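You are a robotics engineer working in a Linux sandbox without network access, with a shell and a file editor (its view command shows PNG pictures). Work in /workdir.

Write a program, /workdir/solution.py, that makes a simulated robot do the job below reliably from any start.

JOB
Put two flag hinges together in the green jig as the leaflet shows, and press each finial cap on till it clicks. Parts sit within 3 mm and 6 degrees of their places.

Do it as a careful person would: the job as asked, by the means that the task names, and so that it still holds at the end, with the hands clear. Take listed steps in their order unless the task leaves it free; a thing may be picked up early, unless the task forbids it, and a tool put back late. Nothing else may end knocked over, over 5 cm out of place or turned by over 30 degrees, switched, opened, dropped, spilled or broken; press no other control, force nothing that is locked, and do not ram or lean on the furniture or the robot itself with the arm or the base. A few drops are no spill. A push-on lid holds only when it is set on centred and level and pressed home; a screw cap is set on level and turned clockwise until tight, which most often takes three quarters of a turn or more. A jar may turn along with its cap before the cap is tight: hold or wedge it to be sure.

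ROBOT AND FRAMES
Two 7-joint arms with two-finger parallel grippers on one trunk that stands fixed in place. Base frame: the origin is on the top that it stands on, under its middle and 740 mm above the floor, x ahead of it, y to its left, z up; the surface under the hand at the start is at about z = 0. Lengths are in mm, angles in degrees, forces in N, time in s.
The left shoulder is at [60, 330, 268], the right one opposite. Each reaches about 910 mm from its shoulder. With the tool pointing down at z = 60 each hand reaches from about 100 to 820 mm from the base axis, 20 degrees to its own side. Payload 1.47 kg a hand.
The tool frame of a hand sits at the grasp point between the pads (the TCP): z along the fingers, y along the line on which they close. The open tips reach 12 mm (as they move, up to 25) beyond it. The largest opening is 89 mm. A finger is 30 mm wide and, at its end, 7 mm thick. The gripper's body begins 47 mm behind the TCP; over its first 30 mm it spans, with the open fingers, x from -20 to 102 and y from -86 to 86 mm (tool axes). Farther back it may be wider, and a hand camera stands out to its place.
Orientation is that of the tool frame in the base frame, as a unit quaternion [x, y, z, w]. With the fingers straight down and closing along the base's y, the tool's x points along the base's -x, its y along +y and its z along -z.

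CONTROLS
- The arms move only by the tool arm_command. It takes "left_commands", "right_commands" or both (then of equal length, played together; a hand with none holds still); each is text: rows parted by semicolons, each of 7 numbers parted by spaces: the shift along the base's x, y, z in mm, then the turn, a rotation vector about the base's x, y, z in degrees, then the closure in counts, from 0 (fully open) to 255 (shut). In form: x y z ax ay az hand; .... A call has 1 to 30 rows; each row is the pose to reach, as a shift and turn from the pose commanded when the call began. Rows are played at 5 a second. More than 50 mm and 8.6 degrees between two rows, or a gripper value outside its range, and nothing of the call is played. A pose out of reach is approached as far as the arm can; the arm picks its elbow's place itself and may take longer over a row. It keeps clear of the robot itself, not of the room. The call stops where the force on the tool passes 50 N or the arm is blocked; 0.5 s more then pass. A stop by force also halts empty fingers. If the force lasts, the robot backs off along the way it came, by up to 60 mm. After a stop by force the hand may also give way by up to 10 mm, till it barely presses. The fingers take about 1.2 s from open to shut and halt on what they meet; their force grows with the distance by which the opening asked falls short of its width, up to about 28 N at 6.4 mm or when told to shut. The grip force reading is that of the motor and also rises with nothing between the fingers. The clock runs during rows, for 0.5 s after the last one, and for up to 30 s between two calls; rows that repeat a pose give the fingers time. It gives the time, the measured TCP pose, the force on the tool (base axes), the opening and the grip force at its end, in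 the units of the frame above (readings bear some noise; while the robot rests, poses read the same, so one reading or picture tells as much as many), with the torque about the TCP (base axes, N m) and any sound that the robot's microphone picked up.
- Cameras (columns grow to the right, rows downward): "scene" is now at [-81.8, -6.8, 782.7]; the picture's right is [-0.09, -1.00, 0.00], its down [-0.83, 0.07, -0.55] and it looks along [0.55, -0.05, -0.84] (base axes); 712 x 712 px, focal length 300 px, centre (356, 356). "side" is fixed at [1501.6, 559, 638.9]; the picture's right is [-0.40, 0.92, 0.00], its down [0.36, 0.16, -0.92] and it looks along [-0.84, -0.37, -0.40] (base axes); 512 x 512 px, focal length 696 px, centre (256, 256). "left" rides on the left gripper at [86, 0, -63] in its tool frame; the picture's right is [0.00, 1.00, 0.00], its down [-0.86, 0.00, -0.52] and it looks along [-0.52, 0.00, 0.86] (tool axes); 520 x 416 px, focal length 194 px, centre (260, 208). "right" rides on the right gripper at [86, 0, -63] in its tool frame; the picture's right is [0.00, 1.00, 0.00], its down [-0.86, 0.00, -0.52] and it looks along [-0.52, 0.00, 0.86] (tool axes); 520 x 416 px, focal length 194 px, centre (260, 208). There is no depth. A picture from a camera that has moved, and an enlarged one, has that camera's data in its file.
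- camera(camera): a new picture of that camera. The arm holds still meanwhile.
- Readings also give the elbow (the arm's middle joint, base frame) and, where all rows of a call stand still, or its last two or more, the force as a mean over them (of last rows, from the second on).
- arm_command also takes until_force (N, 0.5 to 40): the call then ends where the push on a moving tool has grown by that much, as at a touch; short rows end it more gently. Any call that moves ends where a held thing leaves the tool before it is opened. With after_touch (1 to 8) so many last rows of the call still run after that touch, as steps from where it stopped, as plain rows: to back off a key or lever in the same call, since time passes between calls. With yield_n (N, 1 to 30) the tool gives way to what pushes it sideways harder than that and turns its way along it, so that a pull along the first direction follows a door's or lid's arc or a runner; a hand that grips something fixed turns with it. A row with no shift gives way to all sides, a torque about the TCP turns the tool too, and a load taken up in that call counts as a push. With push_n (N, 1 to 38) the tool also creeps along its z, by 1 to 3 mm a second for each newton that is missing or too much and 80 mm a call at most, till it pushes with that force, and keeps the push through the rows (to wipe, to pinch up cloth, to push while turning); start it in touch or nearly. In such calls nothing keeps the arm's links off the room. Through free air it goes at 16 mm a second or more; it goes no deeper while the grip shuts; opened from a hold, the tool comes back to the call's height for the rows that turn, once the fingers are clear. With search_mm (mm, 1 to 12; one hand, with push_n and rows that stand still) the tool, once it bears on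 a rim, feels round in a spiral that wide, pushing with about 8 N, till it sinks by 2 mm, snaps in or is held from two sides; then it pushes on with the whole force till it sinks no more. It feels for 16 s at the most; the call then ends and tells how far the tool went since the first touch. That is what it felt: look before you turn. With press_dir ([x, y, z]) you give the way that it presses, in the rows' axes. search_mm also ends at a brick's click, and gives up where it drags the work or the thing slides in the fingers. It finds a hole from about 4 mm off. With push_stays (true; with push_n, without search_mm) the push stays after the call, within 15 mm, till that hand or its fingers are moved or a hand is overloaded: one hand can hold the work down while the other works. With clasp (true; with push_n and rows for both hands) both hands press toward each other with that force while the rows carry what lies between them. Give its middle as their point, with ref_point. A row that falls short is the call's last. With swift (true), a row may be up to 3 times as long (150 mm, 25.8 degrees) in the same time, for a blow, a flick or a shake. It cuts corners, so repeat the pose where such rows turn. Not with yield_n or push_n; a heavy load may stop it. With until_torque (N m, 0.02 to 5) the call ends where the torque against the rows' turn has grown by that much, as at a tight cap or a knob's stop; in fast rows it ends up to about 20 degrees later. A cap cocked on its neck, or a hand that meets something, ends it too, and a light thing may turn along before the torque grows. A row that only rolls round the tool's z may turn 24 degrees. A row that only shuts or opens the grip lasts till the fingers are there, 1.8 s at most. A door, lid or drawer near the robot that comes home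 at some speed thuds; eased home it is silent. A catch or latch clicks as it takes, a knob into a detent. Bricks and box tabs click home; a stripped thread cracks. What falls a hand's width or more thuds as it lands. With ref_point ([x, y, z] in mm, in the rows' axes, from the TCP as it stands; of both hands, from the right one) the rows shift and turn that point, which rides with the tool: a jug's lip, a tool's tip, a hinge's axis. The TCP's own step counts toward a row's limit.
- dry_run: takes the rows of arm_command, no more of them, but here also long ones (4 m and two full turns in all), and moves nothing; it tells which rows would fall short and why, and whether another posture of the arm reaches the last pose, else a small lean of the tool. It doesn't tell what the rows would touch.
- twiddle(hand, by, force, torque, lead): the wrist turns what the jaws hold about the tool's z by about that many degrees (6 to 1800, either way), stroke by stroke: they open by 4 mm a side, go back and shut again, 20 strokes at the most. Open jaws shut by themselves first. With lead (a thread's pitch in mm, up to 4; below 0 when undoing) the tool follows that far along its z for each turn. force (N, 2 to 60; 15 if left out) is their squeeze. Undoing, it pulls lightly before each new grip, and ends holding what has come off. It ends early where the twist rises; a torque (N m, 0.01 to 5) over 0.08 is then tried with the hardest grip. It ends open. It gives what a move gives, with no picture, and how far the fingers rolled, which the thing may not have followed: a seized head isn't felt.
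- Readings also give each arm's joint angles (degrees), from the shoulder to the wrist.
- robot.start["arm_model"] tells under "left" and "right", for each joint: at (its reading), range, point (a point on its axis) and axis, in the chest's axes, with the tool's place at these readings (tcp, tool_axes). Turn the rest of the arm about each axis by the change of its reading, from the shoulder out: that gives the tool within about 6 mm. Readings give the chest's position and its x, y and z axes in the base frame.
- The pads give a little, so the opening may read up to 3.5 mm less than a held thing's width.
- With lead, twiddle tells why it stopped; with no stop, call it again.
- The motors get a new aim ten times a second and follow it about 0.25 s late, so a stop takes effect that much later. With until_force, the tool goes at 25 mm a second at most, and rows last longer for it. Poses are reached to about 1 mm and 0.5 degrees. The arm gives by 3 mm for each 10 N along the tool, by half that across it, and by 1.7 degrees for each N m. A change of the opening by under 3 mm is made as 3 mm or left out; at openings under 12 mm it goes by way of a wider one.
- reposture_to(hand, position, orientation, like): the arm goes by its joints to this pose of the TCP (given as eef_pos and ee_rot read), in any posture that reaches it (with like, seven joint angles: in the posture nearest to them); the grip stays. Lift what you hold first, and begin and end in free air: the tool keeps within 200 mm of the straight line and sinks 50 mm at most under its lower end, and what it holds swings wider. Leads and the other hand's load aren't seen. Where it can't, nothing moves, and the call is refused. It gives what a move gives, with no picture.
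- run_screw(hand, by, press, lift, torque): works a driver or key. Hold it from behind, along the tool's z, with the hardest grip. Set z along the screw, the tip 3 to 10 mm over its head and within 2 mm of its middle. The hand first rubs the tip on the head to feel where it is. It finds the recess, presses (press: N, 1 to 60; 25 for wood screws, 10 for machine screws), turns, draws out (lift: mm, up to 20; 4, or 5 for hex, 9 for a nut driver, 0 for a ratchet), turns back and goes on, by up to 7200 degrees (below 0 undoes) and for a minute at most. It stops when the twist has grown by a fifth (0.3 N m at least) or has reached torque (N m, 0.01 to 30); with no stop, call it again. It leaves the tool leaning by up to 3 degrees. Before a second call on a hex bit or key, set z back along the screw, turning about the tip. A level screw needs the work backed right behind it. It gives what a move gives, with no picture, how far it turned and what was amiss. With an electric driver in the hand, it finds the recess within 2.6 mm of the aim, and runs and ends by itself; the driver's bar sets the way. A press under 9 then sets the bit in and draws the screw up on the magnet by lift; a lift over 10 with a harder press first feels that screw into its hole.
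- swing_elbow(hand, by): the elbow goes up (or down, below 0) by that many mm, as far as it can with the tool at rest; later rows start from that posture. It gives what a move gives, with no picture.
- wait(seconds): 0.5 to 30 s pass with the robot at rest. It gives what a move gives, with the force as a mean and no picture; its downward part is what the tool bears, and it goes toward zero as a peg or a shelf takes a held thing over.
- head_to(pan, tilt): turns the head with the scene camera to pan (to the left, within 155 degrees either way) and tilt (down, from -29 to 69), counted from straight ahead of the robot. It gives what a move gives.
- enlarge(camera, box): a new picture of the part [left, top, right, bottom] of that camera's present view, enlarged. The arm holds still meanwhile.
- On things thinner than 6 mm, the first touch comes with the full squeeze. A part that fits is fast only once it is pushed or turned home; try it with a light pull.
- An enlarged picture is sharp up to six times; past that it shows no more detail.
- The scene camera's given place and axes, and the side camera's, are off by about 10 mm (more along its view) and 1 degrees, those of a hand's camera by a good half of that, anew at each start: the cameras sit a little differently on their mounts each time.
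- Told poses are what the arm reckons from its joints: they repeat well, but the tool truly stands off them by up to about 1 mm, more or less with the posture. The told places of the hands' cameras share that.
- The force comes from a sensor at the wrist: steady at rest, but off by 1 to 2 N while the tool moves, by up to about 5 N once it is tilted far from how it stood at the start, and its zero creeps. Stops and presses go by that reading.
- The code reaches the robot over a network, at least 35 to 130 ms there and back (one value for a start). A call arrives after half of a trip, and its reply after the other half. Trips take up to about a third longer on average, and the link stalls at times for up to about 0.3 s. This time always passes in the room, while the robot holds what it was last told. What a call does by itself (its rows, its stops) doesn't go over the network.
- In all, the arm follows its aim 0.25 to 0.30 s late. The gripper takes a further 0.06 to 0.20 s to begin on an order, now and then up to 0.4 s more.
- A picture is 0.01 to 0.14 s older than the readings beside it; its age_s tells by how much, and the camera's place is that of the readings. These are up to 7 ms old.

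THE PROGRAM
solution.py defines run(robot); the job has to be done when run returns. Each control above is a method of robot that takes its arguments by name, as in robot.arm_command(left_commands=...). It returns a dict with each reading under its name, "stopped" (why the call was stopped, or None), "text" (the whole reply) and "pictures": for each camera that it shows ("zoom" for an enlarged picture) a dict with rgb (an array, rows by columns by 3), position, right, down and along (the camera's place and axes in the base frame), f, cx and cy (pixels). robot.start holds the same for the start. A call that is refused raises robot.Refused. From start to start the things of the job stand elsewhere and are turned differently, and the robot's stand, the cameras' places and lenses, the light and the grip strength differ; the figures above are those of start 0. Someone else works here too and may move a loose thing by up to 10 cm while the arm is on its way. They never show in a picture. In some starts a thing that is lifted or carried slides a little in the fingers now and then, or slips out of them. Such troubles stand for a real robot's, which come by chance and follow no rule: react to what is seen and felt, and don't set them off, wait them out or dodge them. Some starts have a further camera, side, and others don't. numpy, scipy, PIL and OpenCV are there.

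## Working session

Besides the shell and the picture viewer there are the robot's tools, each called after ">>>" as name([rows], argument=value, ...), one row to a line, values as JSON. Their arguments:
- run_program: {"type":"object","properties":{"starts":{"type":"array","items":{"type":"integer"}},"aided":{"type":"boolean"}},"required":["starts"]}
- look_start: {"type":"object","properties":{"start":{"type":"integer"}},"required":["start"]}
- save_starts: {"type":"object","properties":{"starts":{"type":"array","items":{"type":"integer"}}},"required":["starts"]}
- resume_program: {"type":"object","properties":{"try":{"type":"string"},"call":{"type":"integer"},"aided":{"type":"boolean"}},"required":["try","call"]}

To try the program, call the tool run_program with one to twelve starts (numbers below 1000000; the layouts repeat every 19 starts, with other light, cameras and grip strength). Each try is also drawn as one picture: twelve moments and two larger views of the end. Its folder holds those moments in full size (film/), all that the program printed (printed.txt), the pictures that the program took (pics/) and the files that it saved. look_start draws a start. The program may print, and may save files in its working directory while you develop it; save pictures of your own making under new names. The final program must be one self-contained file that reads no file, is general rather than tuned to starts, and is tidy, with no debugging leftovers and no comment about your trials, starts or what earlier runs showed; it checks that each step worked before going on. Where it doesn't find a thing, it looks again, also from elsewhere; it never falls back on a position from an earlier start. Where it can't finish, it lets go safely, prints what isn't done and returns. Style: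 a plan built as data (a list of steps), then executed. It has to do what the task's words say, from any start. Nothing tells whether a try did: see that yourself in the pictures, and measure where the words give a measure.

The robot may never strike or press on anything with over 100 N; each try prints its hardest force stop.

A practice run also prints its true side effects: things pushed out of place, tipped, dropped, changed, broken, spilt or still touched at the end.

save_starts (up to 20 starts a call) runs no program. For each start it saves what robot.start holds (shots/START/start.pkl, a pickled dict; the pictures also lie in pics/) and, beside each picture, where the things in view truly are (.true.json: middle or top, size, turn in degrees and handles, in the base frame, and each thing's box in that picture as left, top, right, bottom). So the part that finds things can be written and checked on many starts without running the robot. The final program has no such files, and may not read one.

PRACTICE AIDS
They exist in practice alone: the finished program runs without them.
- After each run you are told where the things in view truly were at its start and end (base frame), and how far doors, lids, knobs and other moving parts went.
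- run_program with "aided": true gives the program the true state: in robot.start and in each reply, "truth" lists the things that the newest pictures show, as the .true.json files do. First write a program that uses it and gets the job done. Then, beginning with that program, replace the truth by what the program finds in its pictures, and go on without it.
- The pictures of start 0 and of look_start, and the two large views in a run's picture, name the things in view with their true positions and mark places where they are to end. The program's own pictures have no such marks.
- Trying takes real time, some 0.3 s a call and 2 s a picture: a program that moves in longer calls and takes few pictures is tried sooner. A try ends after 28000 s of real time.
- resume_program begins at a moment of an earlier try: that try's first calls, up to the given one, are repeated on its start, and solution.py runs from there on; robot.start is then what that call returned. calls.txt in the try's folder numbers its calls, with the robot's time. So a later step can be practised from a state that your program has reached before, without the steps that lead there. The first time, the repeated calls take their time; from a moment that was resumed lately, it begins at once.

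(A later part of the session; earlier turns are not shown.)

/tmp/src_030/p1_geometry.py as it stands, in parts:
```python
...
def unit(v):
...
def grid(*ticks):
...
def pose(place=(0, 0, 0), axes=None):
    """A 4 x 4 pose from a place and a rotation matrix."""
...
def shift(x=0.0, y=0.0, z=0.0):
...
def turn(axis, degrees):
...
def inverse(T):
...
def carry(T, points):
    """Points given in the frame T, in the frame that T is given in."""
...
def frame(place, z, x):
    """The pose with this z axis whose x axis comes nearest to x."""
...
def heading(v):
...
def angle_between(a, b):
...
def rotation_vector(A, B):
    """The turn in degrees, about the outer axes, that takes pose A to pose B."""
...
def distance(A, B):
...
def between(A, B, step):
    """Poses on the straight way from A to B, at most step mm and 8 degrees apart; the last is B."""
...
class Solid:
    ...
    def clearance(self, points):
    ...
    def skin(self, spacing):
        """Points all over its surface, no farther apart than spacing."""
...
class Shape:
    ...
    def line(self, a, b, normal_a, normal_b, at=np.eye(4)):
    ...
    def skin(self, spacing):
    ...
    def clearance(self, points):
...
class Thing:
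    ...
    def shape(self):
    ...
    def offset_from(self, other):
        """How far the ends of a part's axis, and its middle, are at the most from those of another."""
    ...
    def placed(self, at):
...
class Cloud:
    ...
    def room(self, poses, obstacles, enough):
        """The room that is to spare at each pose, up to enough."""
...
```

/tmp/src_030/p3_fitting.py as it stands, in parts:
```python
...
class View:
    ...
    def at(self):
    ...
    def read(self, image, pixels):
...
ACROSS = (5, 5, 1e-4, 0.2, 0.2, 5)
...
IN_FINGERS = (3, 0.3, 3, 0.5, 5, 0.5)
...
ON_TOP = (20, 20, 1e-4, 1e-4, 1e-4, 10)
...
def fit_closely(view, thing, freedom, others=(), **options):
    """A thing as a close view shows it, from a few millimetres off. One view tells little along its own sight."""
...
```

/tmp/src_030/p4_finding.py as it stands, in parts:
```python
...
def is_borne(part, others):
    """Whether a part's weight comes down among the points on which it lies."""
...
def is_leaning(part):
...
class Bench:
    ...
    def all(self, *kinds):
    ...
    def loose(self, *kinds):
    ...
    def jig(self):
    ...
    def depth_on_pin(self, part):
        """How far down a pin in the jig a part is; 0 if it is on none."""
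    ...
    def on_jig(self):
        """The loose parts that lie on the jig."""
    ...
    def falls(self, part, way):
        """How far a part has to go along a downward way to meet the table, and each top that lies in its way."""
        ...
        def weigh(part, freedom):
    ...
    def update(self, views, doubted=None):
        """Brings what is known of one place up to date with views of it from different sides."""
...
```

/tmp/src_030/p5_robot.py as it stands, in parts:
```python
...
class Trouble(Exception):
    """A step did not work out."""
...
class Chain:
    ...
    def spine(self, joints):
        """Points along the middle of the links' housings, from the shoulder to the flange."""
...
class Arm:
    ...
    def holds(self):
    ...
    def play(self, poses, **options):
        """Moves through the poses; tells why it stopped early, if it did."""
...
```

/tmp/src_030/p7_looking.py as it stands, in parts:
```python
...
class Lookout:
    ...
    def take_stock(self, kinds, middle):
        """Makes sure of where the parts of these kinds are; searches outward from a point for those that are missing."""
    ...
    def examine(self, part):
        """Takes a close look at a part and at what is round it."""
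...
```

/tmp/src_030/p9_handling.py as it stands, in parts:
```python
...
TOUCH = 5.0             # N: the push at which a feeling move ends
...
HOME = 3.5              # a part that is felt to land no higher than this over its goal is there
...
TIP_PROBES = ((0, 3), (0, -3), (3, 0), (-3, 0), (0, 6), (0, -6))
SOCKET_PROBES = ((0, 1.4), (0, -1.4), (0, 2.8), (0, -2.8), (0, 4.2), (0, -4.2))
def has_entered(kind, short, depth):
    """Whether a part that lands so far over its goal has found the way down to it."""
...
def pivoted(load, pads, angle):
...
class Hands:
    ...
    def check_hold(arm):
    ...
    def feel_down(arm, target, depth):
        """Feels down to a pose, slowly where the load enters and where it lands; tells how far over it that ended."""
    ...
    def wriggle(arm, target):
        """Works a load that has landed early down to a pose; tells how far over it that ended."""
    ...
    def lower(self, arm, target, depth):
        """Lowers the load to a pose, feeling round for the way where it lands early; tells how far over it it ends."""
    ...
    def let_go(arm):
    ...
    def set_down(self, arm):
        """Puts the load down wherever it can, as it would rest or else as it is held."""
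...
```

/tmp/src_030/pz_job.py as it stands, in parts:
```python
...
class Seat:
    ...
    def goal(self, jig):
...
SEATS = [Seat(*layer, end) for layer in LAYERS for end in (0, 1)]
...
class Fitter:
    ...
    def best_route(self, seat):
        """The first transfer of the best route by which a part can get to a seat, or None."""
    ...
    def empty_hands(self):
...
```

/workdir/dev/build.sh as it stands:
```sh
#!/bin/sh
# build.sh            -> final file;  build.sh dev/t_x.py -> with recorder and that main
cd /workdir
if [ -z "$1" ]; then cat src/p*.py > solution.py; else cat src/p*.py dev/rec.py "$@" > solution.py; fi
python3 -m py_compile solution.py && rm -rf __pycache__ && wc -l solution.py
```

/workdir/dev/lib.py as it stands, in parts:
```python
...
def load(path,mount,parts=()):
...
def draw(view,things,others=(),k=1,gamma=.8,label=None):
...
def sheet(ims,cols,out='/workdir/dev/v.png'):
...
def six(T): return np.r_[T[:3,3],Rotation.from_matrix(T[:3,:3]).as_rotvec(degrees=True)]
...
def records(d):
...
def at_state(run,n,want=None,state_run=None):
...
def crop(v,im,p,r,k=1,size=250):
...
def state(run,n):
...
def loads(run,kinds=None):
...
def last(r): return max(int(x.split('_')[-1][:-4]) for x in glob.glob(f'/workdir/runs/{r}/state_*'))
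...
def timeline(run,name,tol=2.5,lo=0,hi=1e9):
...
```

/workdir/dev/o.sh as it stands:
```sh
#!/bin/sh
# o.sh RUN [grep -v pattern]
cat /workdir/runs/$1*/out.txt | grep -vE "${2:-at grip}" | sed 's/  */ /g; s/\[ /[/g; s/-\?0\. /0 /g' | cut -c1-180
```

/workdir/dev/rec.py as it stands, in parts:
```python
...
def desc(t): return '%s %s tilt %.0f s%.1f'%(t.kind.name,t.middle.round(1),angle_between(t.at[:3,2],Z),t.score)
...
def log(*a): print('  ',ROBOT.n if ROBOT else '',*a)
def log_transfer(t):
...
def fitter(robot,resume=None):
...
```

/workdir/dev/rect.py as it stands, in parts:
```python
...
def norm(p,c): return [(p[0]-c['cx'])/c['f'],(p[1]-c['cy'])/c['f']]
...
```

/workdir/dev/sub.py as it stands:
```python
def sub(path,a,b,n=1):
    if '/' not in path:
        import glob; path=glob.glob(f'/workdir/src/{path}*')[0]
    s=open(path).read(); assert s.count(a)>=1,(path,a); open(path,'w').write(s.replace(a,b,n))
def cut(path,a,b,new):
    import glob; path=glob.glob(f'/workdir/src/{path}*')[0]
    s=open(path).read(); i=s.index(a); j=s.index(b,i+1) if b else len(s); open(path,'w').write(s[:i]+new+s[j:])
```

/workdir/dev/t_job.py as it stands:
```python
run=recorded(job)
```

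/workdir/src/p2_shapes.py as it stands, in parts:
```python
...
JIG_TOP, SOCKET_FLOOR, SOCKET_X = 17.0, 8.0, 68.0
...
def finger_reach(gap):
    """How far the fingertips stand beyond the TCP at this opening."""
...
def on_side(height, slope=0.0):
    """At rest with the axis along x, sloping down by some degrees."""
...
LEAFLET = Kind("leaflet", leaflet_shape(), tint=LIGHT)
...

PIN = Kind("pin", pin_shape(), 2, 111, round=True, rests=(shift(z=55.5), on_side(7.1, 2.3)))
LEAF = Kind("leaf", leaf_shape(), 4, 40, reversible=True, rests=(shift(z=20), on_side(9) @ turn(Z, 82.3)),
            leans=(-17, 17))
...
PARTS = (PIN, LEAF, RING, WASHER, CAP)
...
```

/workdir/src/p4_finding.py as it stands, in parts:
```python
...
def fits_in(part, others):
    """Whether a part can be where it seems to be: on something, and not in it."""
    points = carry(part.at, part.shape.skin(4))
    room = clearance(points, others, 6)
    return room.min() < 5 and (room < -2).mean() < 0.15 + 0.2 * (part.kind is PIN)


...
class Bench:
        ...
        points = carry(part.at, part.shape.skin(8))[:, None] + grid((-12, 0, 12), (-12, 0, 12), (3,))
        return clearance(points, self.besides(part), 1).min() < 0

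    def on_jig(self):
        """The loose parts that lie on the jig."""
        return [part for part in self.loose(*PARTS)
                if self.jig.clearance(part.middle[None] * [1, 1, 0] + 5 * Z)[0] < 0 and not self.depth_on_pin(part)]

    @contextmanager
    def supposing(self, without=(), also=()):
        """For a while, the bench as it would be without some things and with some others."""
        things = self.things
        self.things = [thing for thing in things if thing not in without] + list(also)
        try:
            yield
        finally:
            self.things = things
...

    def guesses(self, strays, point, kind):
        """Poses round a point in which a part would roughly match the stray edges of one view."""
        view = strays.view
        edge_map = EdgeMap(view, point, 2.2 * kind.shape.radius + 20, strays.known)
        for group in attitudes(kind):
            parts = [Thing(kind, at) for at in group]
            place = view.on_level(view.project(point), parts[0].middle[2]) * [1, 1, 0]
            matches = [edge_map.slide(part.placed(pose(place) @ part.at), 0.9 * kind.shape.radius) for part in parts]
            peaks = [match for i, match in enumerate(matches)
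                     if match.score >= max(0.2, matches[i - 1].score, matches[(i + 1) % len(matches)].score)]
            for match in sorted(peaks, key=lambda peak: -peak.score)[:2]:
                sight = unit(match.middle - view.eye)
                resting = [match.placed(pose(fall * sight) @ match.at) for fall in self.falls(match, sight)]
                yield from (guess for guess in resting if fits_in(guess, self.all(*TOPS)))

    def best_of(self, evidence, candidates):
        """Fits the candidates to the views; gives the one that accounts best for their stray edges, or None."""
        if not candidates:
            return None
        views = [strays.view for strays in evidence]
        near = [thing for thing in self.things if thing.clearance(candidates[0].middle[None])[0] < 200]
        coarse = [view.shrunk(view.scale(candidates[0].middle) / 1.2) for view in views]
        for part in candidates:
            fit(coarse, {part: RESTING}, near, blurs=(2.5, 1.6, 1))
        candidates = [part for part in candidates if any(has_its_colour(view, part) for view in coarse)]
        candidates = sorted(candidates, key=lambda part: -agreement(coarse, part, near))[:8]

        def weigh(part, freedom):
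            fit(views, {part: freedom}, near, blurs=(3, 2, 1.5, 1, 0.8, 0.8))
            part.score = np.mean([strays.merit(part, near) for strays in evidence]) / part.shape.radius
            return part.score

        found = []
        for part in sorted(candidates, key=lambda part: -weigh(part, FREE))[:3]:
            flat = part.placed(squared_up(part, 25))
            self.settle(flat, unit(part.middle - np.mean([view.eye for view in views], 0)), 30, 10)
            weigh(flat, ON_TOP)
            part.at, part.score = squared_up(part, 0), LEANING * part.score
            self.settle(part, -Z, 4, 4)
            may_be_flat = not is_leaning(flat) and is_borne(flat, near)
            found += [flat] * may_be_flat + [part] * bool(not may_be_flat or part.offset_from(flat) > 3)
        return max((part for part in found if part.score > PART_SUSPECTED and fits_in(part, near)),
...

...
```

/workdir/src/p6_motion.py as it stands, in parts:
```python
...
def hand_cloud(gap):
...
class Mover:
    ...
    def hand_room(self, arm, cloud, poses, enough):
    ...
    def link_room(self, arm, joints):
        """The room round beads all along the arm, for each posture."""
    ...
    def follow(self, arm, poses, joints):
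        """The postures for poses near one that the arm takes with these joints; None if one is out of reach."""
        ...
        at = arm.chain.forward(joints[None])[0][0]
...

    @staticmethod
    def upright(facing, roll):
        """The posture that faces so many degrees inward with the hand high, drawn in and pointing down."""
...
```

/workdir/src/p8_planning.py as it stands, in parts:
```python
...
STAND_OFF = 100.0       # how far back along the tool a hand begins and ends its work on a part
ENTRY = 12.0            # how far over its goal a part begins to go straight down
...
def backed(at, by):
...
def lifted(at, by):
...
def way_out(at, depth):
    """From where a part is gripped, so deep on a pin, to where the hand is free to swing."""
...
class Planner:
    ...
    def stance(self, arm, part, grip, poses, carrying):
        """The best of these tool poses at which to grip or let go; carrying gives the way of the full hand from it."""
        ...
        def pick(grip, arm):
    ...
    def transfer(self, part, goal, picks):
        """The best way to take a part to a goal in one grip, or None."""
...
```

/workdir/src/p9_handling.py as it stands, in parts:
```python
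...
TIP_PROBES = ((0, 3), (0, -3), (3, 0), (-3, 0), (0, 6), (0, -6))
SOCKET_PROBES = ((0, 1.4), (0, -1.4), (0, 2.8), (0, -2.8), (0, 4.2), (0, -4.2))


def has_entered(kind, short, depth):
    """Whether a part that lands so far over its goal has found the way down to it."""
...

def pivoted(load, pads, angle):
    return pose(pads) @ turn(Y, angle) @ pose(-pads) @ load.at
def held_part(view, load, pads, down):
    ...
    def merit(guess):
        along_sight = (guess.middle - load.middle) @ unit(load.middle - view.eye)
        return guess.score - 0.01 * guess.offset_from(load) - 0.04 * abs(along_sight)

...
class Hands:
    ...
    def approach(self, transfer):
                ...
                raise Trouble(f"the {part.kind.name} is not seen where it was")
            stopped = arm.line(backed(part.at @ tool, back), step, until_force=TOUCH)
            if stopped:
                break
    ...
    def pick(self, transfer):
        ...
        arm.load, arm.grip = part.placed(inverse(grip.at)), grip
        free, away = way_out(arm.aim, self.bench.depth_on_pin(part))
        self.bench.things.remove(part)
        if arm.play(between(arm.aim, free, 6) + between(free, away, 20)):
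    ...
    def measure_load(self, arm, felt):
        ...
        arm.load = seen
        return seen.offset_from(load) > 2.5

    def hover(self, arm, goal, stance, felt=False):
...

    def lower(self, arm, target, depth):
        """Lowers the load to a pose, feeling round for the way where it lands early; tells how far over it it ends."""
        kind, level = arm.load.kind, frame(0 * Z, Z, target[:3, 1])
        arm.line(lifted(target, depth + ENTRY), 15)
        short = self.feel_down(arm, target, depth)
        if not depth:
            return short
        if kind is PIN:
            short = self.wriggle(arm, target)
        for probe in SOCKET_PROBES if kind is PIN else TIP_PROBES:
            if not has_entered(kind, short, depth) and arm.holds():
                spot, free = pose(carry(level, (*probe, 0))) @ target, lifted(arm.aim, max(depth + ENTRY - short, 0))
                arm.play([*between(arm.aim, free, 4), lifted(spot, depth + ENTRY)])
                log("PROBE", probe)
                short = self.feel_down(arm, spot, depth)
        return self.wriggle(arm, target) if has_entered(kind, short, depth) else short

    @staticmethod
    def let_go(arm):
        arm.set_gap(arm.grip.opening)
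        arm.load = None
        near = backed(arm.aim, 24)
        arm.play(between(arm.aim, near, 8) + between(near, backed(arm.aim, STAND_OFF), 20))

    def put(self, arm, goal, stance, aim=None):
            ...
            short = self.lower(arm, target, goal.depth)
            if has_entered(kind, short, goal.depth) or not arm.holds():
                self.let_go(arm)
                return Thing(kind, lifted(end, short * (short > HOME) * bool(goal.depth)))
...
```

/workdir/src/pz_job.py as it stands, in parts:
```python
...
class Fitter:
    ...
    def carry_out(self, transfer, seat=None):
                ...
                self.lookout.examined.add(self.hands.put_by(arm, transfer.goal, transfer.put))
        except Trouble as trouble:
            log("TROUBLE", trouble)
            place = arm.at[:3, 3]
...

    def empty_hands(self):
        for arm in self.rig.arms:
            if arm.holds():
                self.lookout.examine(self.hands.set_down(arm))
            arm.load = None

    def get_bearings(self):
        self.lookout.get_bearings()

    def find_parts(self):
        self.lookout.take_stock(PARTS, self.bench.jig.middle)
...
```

```bash
cd /workdir && cat > /tmp/e.py <<'E'
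exec(open('/workdir/dev/sub.py').read())
sub('p9','(0, 4.2), (0, -4.2))','(0, 4.2), (0, -4.2), (0, 0))')
cut('p9','def has_entered','def pivoted','''def has_entered(short, depth):
    """Whether a part that lands so far over its goal has found the way down to it."""
    return short < (max(depth - 5.5, HOME) if depth else ENTRY - 1)


''')
cut('p9','    def lower(self','    @staticmethod\n    def let_go','''    def lower(self, arm, target, depth):
        """Lowers the load to a pose, feeling round for the way where it lands early; tells how far over it it ends."""
        kind, level, entry = arm.load.kind, frame(0 * Z, Z, target[:3, 1]), lifted(target, depth + ENTRY)
        arm.line(entry, 5, until_force=TOUCH)
        self.check_hold(arm)
        if distance(arm.at, entry) > 4:
            raise Trouble(f"the {kind.name} is held up on its way")
        short = self.feel_down(arm, target, depth)
        if not depth:
            return short
        for probe in SOCKET_PROBES if kind is PIN else TIP_PROBES:
            if not has_entered(short, depth) and arm.holds():
                spot, free = pose(carry(level, (*probe, 0))) @ target, lifted(arm.aim, max(depth + ENTRY - short, 0))
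                arm.play([*between(arm.aim, free, 4), lifted(spot, depth + ENTRY)])
                log("PROBE", probe)
                short = self.feel_down(arm, spot, depth)
        return self.wriggle(arm, target) if kind is PIN or has_entered(short, depth) else short

''')
sub('p9','has_entered(kind, short, goal.depth)','has_entered(short, goal.depth)')
cut('pz','    def empty_hands','    def get_bearings','''    def empty_hands(self):
        for arm in self.rig.arms:
            if arm.load:
                kind, place = arm.load.kind, arm.at[:3, 3]
                if arm.holds():
                    self.lookout.examine(self.hands.set_down(arm))
                arm.load = None
                self.lookout.take_stock([kind], place)

''')
sub('p2','on_side(7.1, 2.3)))','on_side(7.1, 2.3)), leans=(78, 103))')
sub('p4','''    return room.min() < 5 and (room < -2).mean() < 0.15 + 0.2 * (part.kind is PIN)''','''    sunk = 0.15 if part.kind is not PIN else 0.35 if part.at[2, 2] > 0.9 else 0.03
    return room.min() < 5 and (room < -2).mean() < sunk''')
E
python3 /tmp/e.py; cat > /tmp/a.py <<'E'
exec(open('/workdir/dev/lib.py').read())
F,V=at_state('031_start85',311,set(range(302,324)))
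print(sorted(V)); N=sorted(V); keep=[t for t in F.bench.things if t not in F.bench.loose(PIN)]
for a,b in zip(N[::2],N[1::2]):
    F.bench.things=list(keep); t0=time.time(); F.bench.update([V[a],V[b]]); print(a,b,[desc(p) for p in F.bench.loose(PIN)],'%.0fs'%(time.time()-t0))
t=F.best_route(SEATS[1]); log_transfer(t)
E
OMP_NUM_THREADS=1 python3 /tmp/a.py &
cat > dev/e_held.py <<'E'
exec(open('/workdir/dev/lib.py').read())
out=[]
for d in sorted(glob.glob('/workdir/runs/02[78]_*')+glob.glob('/workdir/runs/03[01]_*')):
    run=os.path.basename(d)
    if not os.path.exists(d+'/loads.pkl'): continue
    for n,v,t,c,x,tool in loads(run,['leaf']):
        if c is None or np.linalg.norm(c-t.middle)>25 or run=='031_start75' and 208<n<280: continue
        w=2*abs(v.robot_parts[1].at[1,3]); pads=(finger_reach(w)-7)*Z; down=-tool[2,:3]; tt=x.get('tilt') or 0
        C=[fit_closely(v,t,ACROSS),fit_closely(v,t,IN_FINGERS)]
        if not all(s.score>.6 and s.offset_from(t)<1.8 for s in C):
            C+=[fit_closely(v,t.placed(pose(s*down*[1,0,1])@pivoted(t,pads,a)),IN_FINGERS) for s,a in grid((0,4,8),np.arange(-36,37,12))]
        rows=[]
        for s in C:
            tl=angle_between((tool@s.at)[:3,2],Z)
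            rows.append([s.score,s.offset_from(t),abs((s.middle-t.middle)@unit(t.middle-v.eye)),np.linalg.norm(rotation_vector(t.at,s.at)),np.linalg.norm(s.middle-c),abs(min(tl,180-tl)-min(tt,180-tt)),(carry(s.at@inverse(t.at),pads)-pads)@down])
        out.append((run,n,w,np.array(rows)))
pickle.dump(out,open('/tmp/held.pkl','wb')); print(len(out),sum(len(o[3])>2 for o in out))
E
OMP_NUM_THREADS=1 timeout 560 python3 dev/e_held.py; wait
```

```text
116 49
[303, 304, 305, 307, 309, 311, 313, 315, 317, 319, 321, 323]
303 304 [] 35s
305 307 [] 6s
309 311 ['pin [256.1 294.9  20.1] tilt 97 s4.1'] 10s
313 315 ['pin [256.4 294.6  21. ] tilt 96 s4.3'] 10s
317 319 ['pin [254.4 294.1  21.2] tilt 101 s3.9'] 12s
321 323 ['pin [255.9 295.1  24.9] tilt 91 s4.0'] 11s
    transfer right pin [255.9 295.1  24.9] tilt 91 s4.0 w 10 21 hold [-31.49   0.    10.83] tilts 21 20 cost 32.4 to [ 252. -166.    7.] cpu 95
```

```bash
cd /workdir && cat > /tmp/e.py <<'E'
exec(open('/workdir/dev/sub.py').read())
sub('p4','''    def guesses(self, strays''','''    def laid(self, pin):
        """A fallen pin as it lies across the table and the tops under it."""
        over = pose(pin.middle + 60 * Z) @ turn(Z, heading(pin.at[:, 2]))
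        pins = [pin.placed(over @ turn(Y, tilt)) for tilt in 92.3 + np.arange(-24, 25)]
        pins = [one.placed(shift(z=-min(self.falls(one, -Z))) @ one.at) for one in pins]
        return min(pins, key=lambda one: carry(one.at, -9 * Z)[2])

    def guesses(self, strays''')
sub('p4','''            weigh(flat, ON_TOP)
''','''            fallen = part.kind is PIN and part.at[2, 2] < 0.5
            flat = self.laid(part) if fallen else flat
            weigh(flat, ON_TOP)
''')
sub('p4','may_be_flat = not is_leaning(flat) and is_borne(flat, near)','may_be_flat = fallen or not is_leaning(flat) and is_borne(flat, near)')
E
python3 /tmp/e.py; cat >> /tmp/a.py <<'E'
sheet([crop(V[n],draw(V[n],F.bench.loose(PIN),keep,2),(257,295,17),80,2,330) for n in (313,315,321,323)],4)
E
sed -i 's/^print(sorted(V)); N=sorted(V);/N=sorted(V)[4:];/' /tmp/a.py; python3 /tmp/a.py; python3 - <<'E'
import pickle,numpy as np
np.set_printoptions(precision=2,suppress=True,linewidth=170)
O=pickle.load(open('/tmp/held.pkl','rb'))
def choose(R,a,b,c):
    m=R[:,0]-a*R[:,1]-b*R[:,2]-c*np.maximum(-R[:,6],0); i=m[:2].argmax()
    return i if R[i,0]>.6 and R[i,1]<1.8 else m.argmax()
for a,b,c in [(.01,.04,0),(.015,.04,0),(.02,.04,0),(.03,.04,0),(.01,.04,.03),(.01,.04,.06),(.015,.04,.05),(.015,.02,.05),(.01,.07,0),(.01,.04,.1)]:
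    E=np.array([R[choose(R,a,b,c),4:6] for *_,R in O]); print(a,b,c,E.mean(0),(E[:,0]>3).sum(),(E[:,1]>5).sum())
for run,n,w,R in O:
    i=choose(R,.01,.04,0); j=(R[:,4]+R[:,5]/3).argmin()
    if R[i,4]>3 or R[i,5]>5: print(run,n,round(w),R[i],'best',R[j])
E
```

```text
0.01 0.04 0 [1.18 0.78] 7 3
0.015 0.04 0 [1.1  0.67] 6 2
0.02 0.04 0 [1.08 0.67] 6 2
0.03 0.04 0 [1.07 0.7 ] 6 2
0.01 0.04 0.03 [1.21 0.64] 8 2
0.01 0.04 0.06 [1.22 0.64] 8 2
0.015 0.04 0.05 [1.22 0.65] 8 2
0.015 0.02 0.05 [1.38 0.67] 12 2
0.01 0.07 0 [1.14 0.88] 8 4
0.01 0.04 0.1 [1.24 0.64] 9 2
027_start12 288 3 [0.8  4.75 3.57 2.22 3.03 0.81 3.39] best [0.47 1.37 0.   0.8  1.45 2.23 0.33]
027_start12 310 18 [0.71 0.5  0.3  0.74 2.47 8.34 0.03] best [ 0.69  0.02  0.    0.08  2.11  8.73 -0.01]
028_start14 206 3 [0.73 0.07 0.   0.15 3.26 0.2  0.01] best [ 0.72  0.15  0.12  0.09  3.14  0.22 -0.11]
028_start14 230 3 [0.78 0.04 0.   0.06 3.2  0.28 0.01] best [ 0.78  0.34  0.34  0.06  2.88  0.27 -0.33]
031_start75 205 3 [ 0.69 13.01  0.01 18.24  5.5  15.22 -3.53] best [0.42 1.57 0.   0.8  1.73 2.3  0.42]
031_start75 207 3 [ 0.69  0.09  0.    0.12  5.96 14.82 -0.01] best [ 0.69  0.45  0.41  0.12  5.81 14.79  0.41]
031_start81 239 18 [0.82 3.47 3.39 1.68 3.62 0.24 1.53] best [ 0.63  0.89  0.    1.07  0.41  0.94 -0.4 ]
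031_start81 241 18 [ 0.86  0.13  0.    0.22  3.45  0.74 -0.04] best [ 0.86  0.13  0.    0.22  3.45  0.74 -0.04]Traceback (most recent call last):
  File "/tmp/a.py", line 5, in <module>
    F.bench.things=list(keep); t0=time.time(); F.bench.update([V[a],V[b]]); print(a,b,[desc(p) for p in F.bench.loose(PIN)],'%.0fs'%(time.time()-t0))
                                               ~~~~~~~~~~~~~~^^^^^^^^^^^^^
  File "/workdir/src/p4_finding.py", line 378, in update
    self.discover(views)
    ~~~~~~~~~~~~~^^^^^^^
  File "/workdir/src/p4_finding.py", line 364, in discover
    part = self.best_of(evidence, guesses)
  File "/workdir/src/p4_finding.py", line 318, in best_of
    found += [flat] * may_be_flat + [part] * bool(not may_be_flat or part.offset_from(flat) > 3)
             ~~~~~~~^~~~~~~~~~~~~
TypeError: can't multiply sequence by non-int of type 'numpy.bool'
```

View /workdir/dev/v.png

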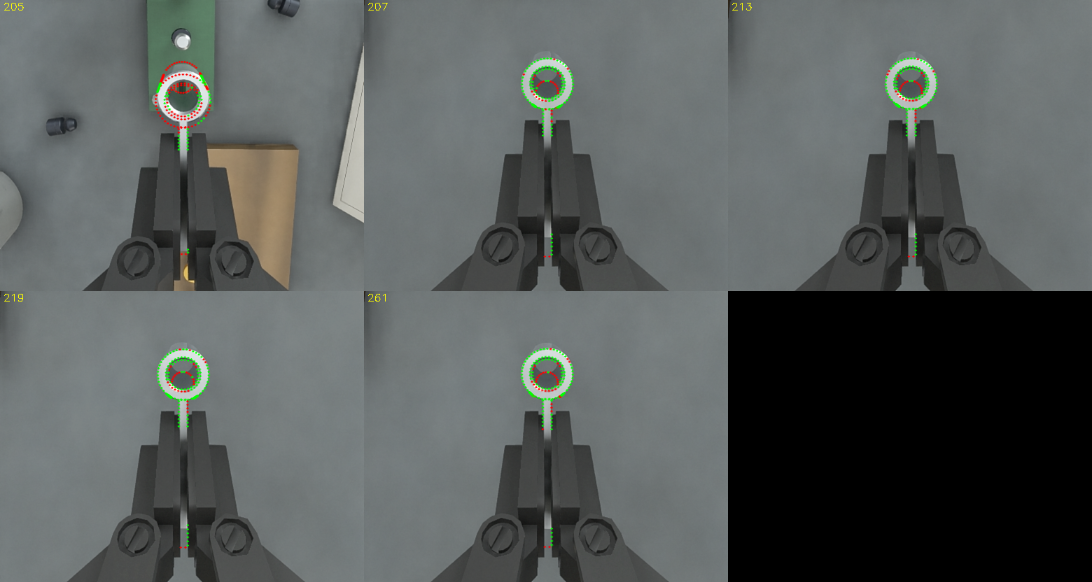

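```bash
cd /workdir && cat > /tmp/e.py <<'E'
exec(open('/workdir/dev/sub.py').read())
sub('p4','may_be_flat = fallen or not is_leaning(flat) and is_borne(flat, near)','may_be_flat = bool(fallen or not is_leaning(flat) and is_borne(flat, near))')
sub('p9','return guess.score - 0.01 * guess.offset_from(load) - 0.04 * abs(along_sight)','return guess.score - (0.02 if load.kind is LEAF else 0.01) * guess.offset_from(load) - 0.04 * abs(along_sight)')
E
python3 /tmp/e.py; python3 /tmp/a.py; grep -nE "\] \* [a-z(]" src/p*.py | grep -vE "\* (np\.|self\.axes|ease|unit|bool)" | cut -c1-170
```

```text
309 311 ['pin [256.9 294.4  16.2] tilt 102 s5.9'] 7s
313 315 ['pin [257.2 294.2  16.2] tilt 102 s6.4'] 4s
317 319 ['pin [255.3 293.5  16.2] tilt 102 s4.6'] 11s
321 323 ['pin [256.8 294.3  16.2] tilt 102 s5.9'] 5s
    transfer right pin [256.8 294.3  16.2] tilt 102 s5.9 w 10 21 hold [-31.49   0.    10.83] tilts 10 20 cost 31.6 to [ 252. -166.    7.] cpu 50
src/p1_geometry.py:150:        self.rounded = np.append(self.rounded, [rounded] * len(rows))
src/p1_geometry.py:161:        self.crease(radius * out, np.cross(Z, out), normal_a[0] * out + normal_a[1] * Z,
src/p1_geometry.py:162:                    normal_b[0] * out + normal_b[1] * Z, at, rounded)
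src/p1_geometry.py:296:        near = np.linalg.norm(points + along[:, None] * rays - middle, axis=1) < self.shape.radius + grow
src/p3_fitting.py:131:        along = np.array([-3, -1.5, 0, 1.5, 3])[:, None, None, None] * (normals[:, None, ::-1] * [1, -1])
src/p3_fitting.py:132:        grid = (pixels[:, None] + offsets[:, None] * normals[:, None] + along).astype(np.float32)
src/p3_fitting.py:216:            turning, axis = np.cross(points - pivots[thing], outer), thing.at[:3, 2] * thing.kind.round
src/p3_fitting.py:291:        cell = np.round(pixels[some] * self.zoom - self.corner + 0.5).astype(int) - span
src/p4_finding.py:261:            over = plate.clearance(carry(inverse(top.at), points + depths[:, None] * way - 2 * Z)) < -1.5
src/p6_motion.py:63:            every = np.concatenate([poses] * len(swings))
src/p7_looking.py:46:        for kind in self.bench.missing([LEAFLET]) + [PIN_BOARD] * (len(BOARDS) - len(known)):
src/p8_planning.py:147:        allowed = [(room[0] >= pinch.skim + rise) & (np.min(room[1:], 0) >= 0) & (shifts[:, 0] * aside >= aside ** 2)
src/pz_job.py:148:                self.planner.failures += [transfer.pick.at] * (part not in self.hands.unseen)
```

View /workdir/dev/v.png

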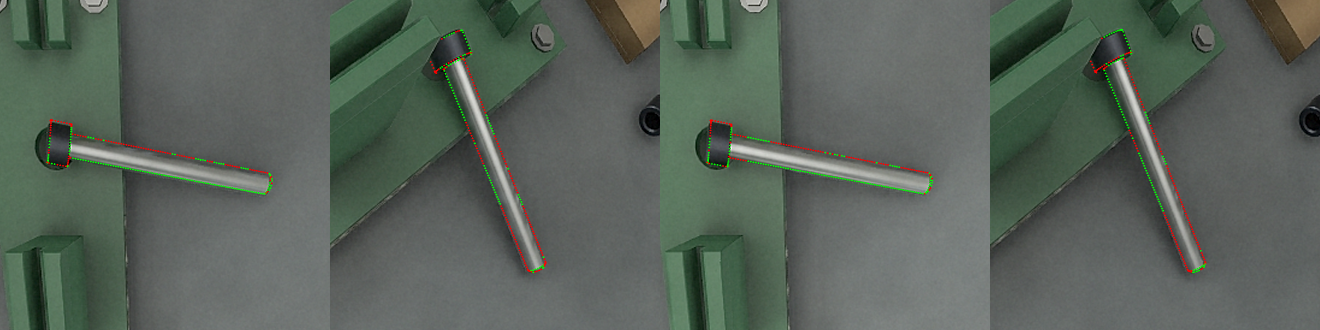

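```bash
cd /workdir && cat > /tmp/e.py <<'E'
exec(open('/workdir/dev/sub.py').read())
cut('p4','    def on_jig(self):','    @contextmanager','''    def on_jig(self):
        """The loose parts that lie on the jig, or reach over it."""
        def reach(part):
            return -self.jig.clearance(carry(part.at, part.shape.skin(8)) * [1, 1, 0] + JIG_TOP / 2 * Z).min()

        return [part for part in self.loose(*PARTS) if reach(part) > 7 and not self.depth_on_pin(part)]

''')
sub('pz','''        except Trouble as trouble:
            print(f"Trying''','''        except (Trouble, fitter.rig.robot.Refused, np.linalg.LinAlgError) as trouble:
            print(f"Trying''')
E
python3 /tmp/e.py; f() { sh dev/o.sh $1 "at grip|\| off|^jig|PROBE" | awk -v a=$2 -v b=$3 '$1+0>=a && $1+0<=b' | cut -c1-150; }; f 031_start78 322 352; f 031_start79 332 354; f 031_start81 636 650; sed -n '703,706p' runs/031_start81/cmds.txt | cut -c1-420; f 031_start81 700 708
```

```text
 326 sight [0.1 0.6 0 ] [0 0 -0.6] 0.79
 328 sight [0.2 0.3 0 ] [0 0 -0.2] 0.82
 337 load [-0.9 -0.2 -1.1] [0 0.2 0 ] 0.65 gap 18.0
 338 aim [1.3 0.6 -0.7] 0.60
 340 lowered 4.4 of 7
 342 lowered 7.2 of 7
 344 lowered 6.4 of 7
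 346 lowered 3.3 of 7
 349 check [-0.2 -0.3 -1.2] [0.1 0 0 ] 0.63
 349 transfer right cap [177.6 211.2 8.7] tilt 90 s10.9 w 28 39 hold [0 0 18.9] tilts -8 -8 cost 27.2 to [95. 150 9.] cpu 279
 334 sight [-0.5 0.3 0 ] [0 0 -0.4] 0.77
 336 sight [-0.1 -0.2 0 ] [0 0 0.1] 0.81
 343 load [-0.3 -0.4 0.2] [0.1 -3.9 -0.1] 0.64 gap 18.0
 344 aim [-0.6 -0.1 0.5] 0.66
 346 lowered 8.2 of 7
 348 lowered 8.7 of 7
 350 lowered 1.1 of 7
 353 check [-0.1 0 0.1] [0.1 0 0 ] 0.71
 353 transfer left cap [240.6 303.8 8.7] tilt 90 s8.5 w 28 33 hold [-8. 0 18.9] tilts 52 52 cost 55.7 to [293. -38. 9.] cpu 419
 638 load [-1.4 0 -1.5] [-0.9 -0.1 0.8] 0.35 gap 17.6
 639 aim [0.9 -0.5 -0.4] 0.83
 641 lowered 7.0 of 7
 643 lowered 1.8 of 7
 646 check [-1.4 1.5 0.4] [3.3 1.1 7.3] 0.11
 650 on pin cap [385.2 -348.4 126.9] tilt 0 s0.2 0.22428977939485736 1.4026667701051057
 650 TROUBLE the cap is not seen in its place
703 1723.1 arm_ r 8  42.70 75.03 50.48 0.00 0.00 0.00 172  -> [438.5, -253.3, 178.1] F [-0.5, -1.7, -1.4] gap 28.8 0.1   
704 enlarge {'camera': 'right', 'box': [217, 139, 304, 209]}
705 1725.2 arm_ r 1 0.00 0.00 0.00 0.00 0.00 0.00 255  -> [438.6, -254.3, 177.9] F [-0.4, -1.9, -1.7] gap 0.0 23.1   the right wrist leant on something, up to 5 N
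706 1727.5 repo r 1   -> [289.0, -252.9, 221.7] F [0.0, -0.9, -0.6] gap 0.0 22.7 dq 2  
 701 lowered 0.4 of 7
 704 check [0.4 -0.2 0 ] [0 0.4 0.5] 0.83
 708 touch [0.5 0 -0.8] tilt 0
 708 bear [0 0 0.] [-0.2 -0.6 -0.3] 0
```

```bash
cd /workdir && grep -c "leant" runs/0[23]*/cmds.txt | grep -v ":0"; cat > /tmp/a.py <<'E'
exec(open('/workdir/dev/lib.py').read())
run='031_start81'
F=state(run,last(run)); st,R=records('runs/'+run); R=[r for r in R if not isinstance(r[2],str)]
arm=F.rig.arms[1]; L=F.bench.all(LEAFLET)[0]; print(desc(L),six(L.at))
for n in (696,697,702,703,705):
    F.rig.readings.update(R[n-1][2]); q=arm.joints
    sp=arm.chain.spine(q[None])[:,0]
    print(n,R[n-1][0],q,F.mover.link_room(arm,q[None]).min().round(1),(L.clearance(sp)-48).round()[7:], F.mover.hand_room(arm,hand_cloud(29),arm.at[None],50))
print(carry(inverse(L.at),sp[7:]).round())
timeline(run,'leaflet',1)
E
python3 /tmp/a.py; ls runs/031_start81/film
```

```text
runs/028_start17/cmds.txt:1
runs/031_start81/cmds.txt:1
leaflet [460.3 -62.2 132.7] tilt 0 s0.9 [459.57 -62.9    0.    -0.     0.   -47.72]
696 reposture_to [ 28.9   7.1  -3.2 101.1 -29.4 115.5 143.4] 33.1 [412. 308. 257. 210. 239. 167. 150.] [50.]
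697 reposture_to [ 27.7  15.2  -3.3 114.5 -27.4  96.1 152.7] 33.1 [337. 216. 163. 100. 115.  36.  61.] [42.76]
702 arm_command [ 24.   20.6  -0.8 119.1 -31.3  93.2 157. ] 11.3 [300. 181. 136.  77.  82.  11.  48.] [1.26]
703 arm_command [ 28.7  27.5   1.   99.  -27.9 107.2 154.9] -18.1 [278. 157. 105.  45.  63.  -8.   2.] [8.72]
705 arm_command [ 28.6  27.4   1.   99.2 -27.9 107.1 154.9] -17.9 [278. 158. 105.  45.  64.  -9.   3.] [9.1]
[[   0. -170.  502.]
 [  22.  -72.  428.]
 [  -6.  -39.  387.]
 [   6.   12.  348.]
 [  61.   16.  370.]
 [  60.   60.  304.]
 [  81.   -5.  264.]]
1 repo [459.0, -63.0, 133.0] -48.0 0; 703 arm_ [467.0, -57.0, 133.0] -46.0 0; 
00_0s.png
01_27s.png
02_68s.png
03_167s.png
04_279s.png
05_371s.png
06_556s.png
07_705s.png
08_1007s.png
09_1265s.png
10_1646s.png
11_1772s.png
```

```bash
cd /workdir && grep -E "^ +69[89] " runs/031_start81/out.txt; cat > /tmp/e.py <<'E'
exec(open('/workdir/dev/sub.py').read())
sub('p9','''    def let_go(arm):
''','''    def let_go(arm, stance):
''')
sub('p9','between(near, backed(arm.aim, STAND_OFF), 20))','between(near, backed(stance.at, STAND_OFF), 20))')
sub('p9','self.let_go(arm)','self.let_go(arm, stance)')
sub('p9','''        return seen.offset_from(load) > 2.5
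''','''        return seen.offset_from(load) > 2.5 or is_turned(load.at, seen.at)
''')
sub('p9','''def pivoted(''','''def is_turned(planned, at):
    """Whether a pose is so far turned from the planned one that the wrist needs other room."""
    return np.linalg.norm(rotation_vector(planned, at)) > 3


def pivoted(''')
sub('p9','''            stopped = arm.line(backed(part.at @ tool, back), step, until_force=TOUCH)
''','''            at = part.at @ tool
            if is_turned(transfer.pick.at, at) and self.mover.follow(arm, [at, backed(at, 40)], arm.joints) is None:
                raise Trouble(f"the arm has no room to take the {part.kind.name} as it lies")
            stopped = arm.line(backed(at, back), step, until_force=TOUCH)
''')
sub('p9','''        free, away = way_out(arm.aim, self.bench.depth_on_pin(part))
''','''        depth = self.bench.depth_on_pin(part)
        free, away = way_out(arm.aim, depth)[0], way_out(transfer.pick.at, depth)[1]
''')
E
python3 /tmp/e.py; grep -A8 "^def between" src/p1*
sh dev/build.sh dev/t_job.py
```

```text
   698 load [-0.7  0.   0.8] [-0.1 -7.2 -0.1] 0.62 gap 17.6
   699 aim [ 0.1 -0.4  0.1] 0.88
def between(A, B, step):
    """Poses on the straight way from A to B, at most step mm and 8 degrees apart; the last is B."""
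    spin = rotation_vector(A, B)
    count = max(1, int(np.ceil(max(distance(A, B) / step, np.linalg.norm(spin) / 8))))
    return [pose(A[:3, 3] + (B[:3, 3] - A[:3, 3]) * part, cv2.Rodrigues(np.radians(spin * part))[0] @ A[:3, :3])
            for part in np.arange(1, count + 1) / count]


@dataclass
2760 solution.py
```

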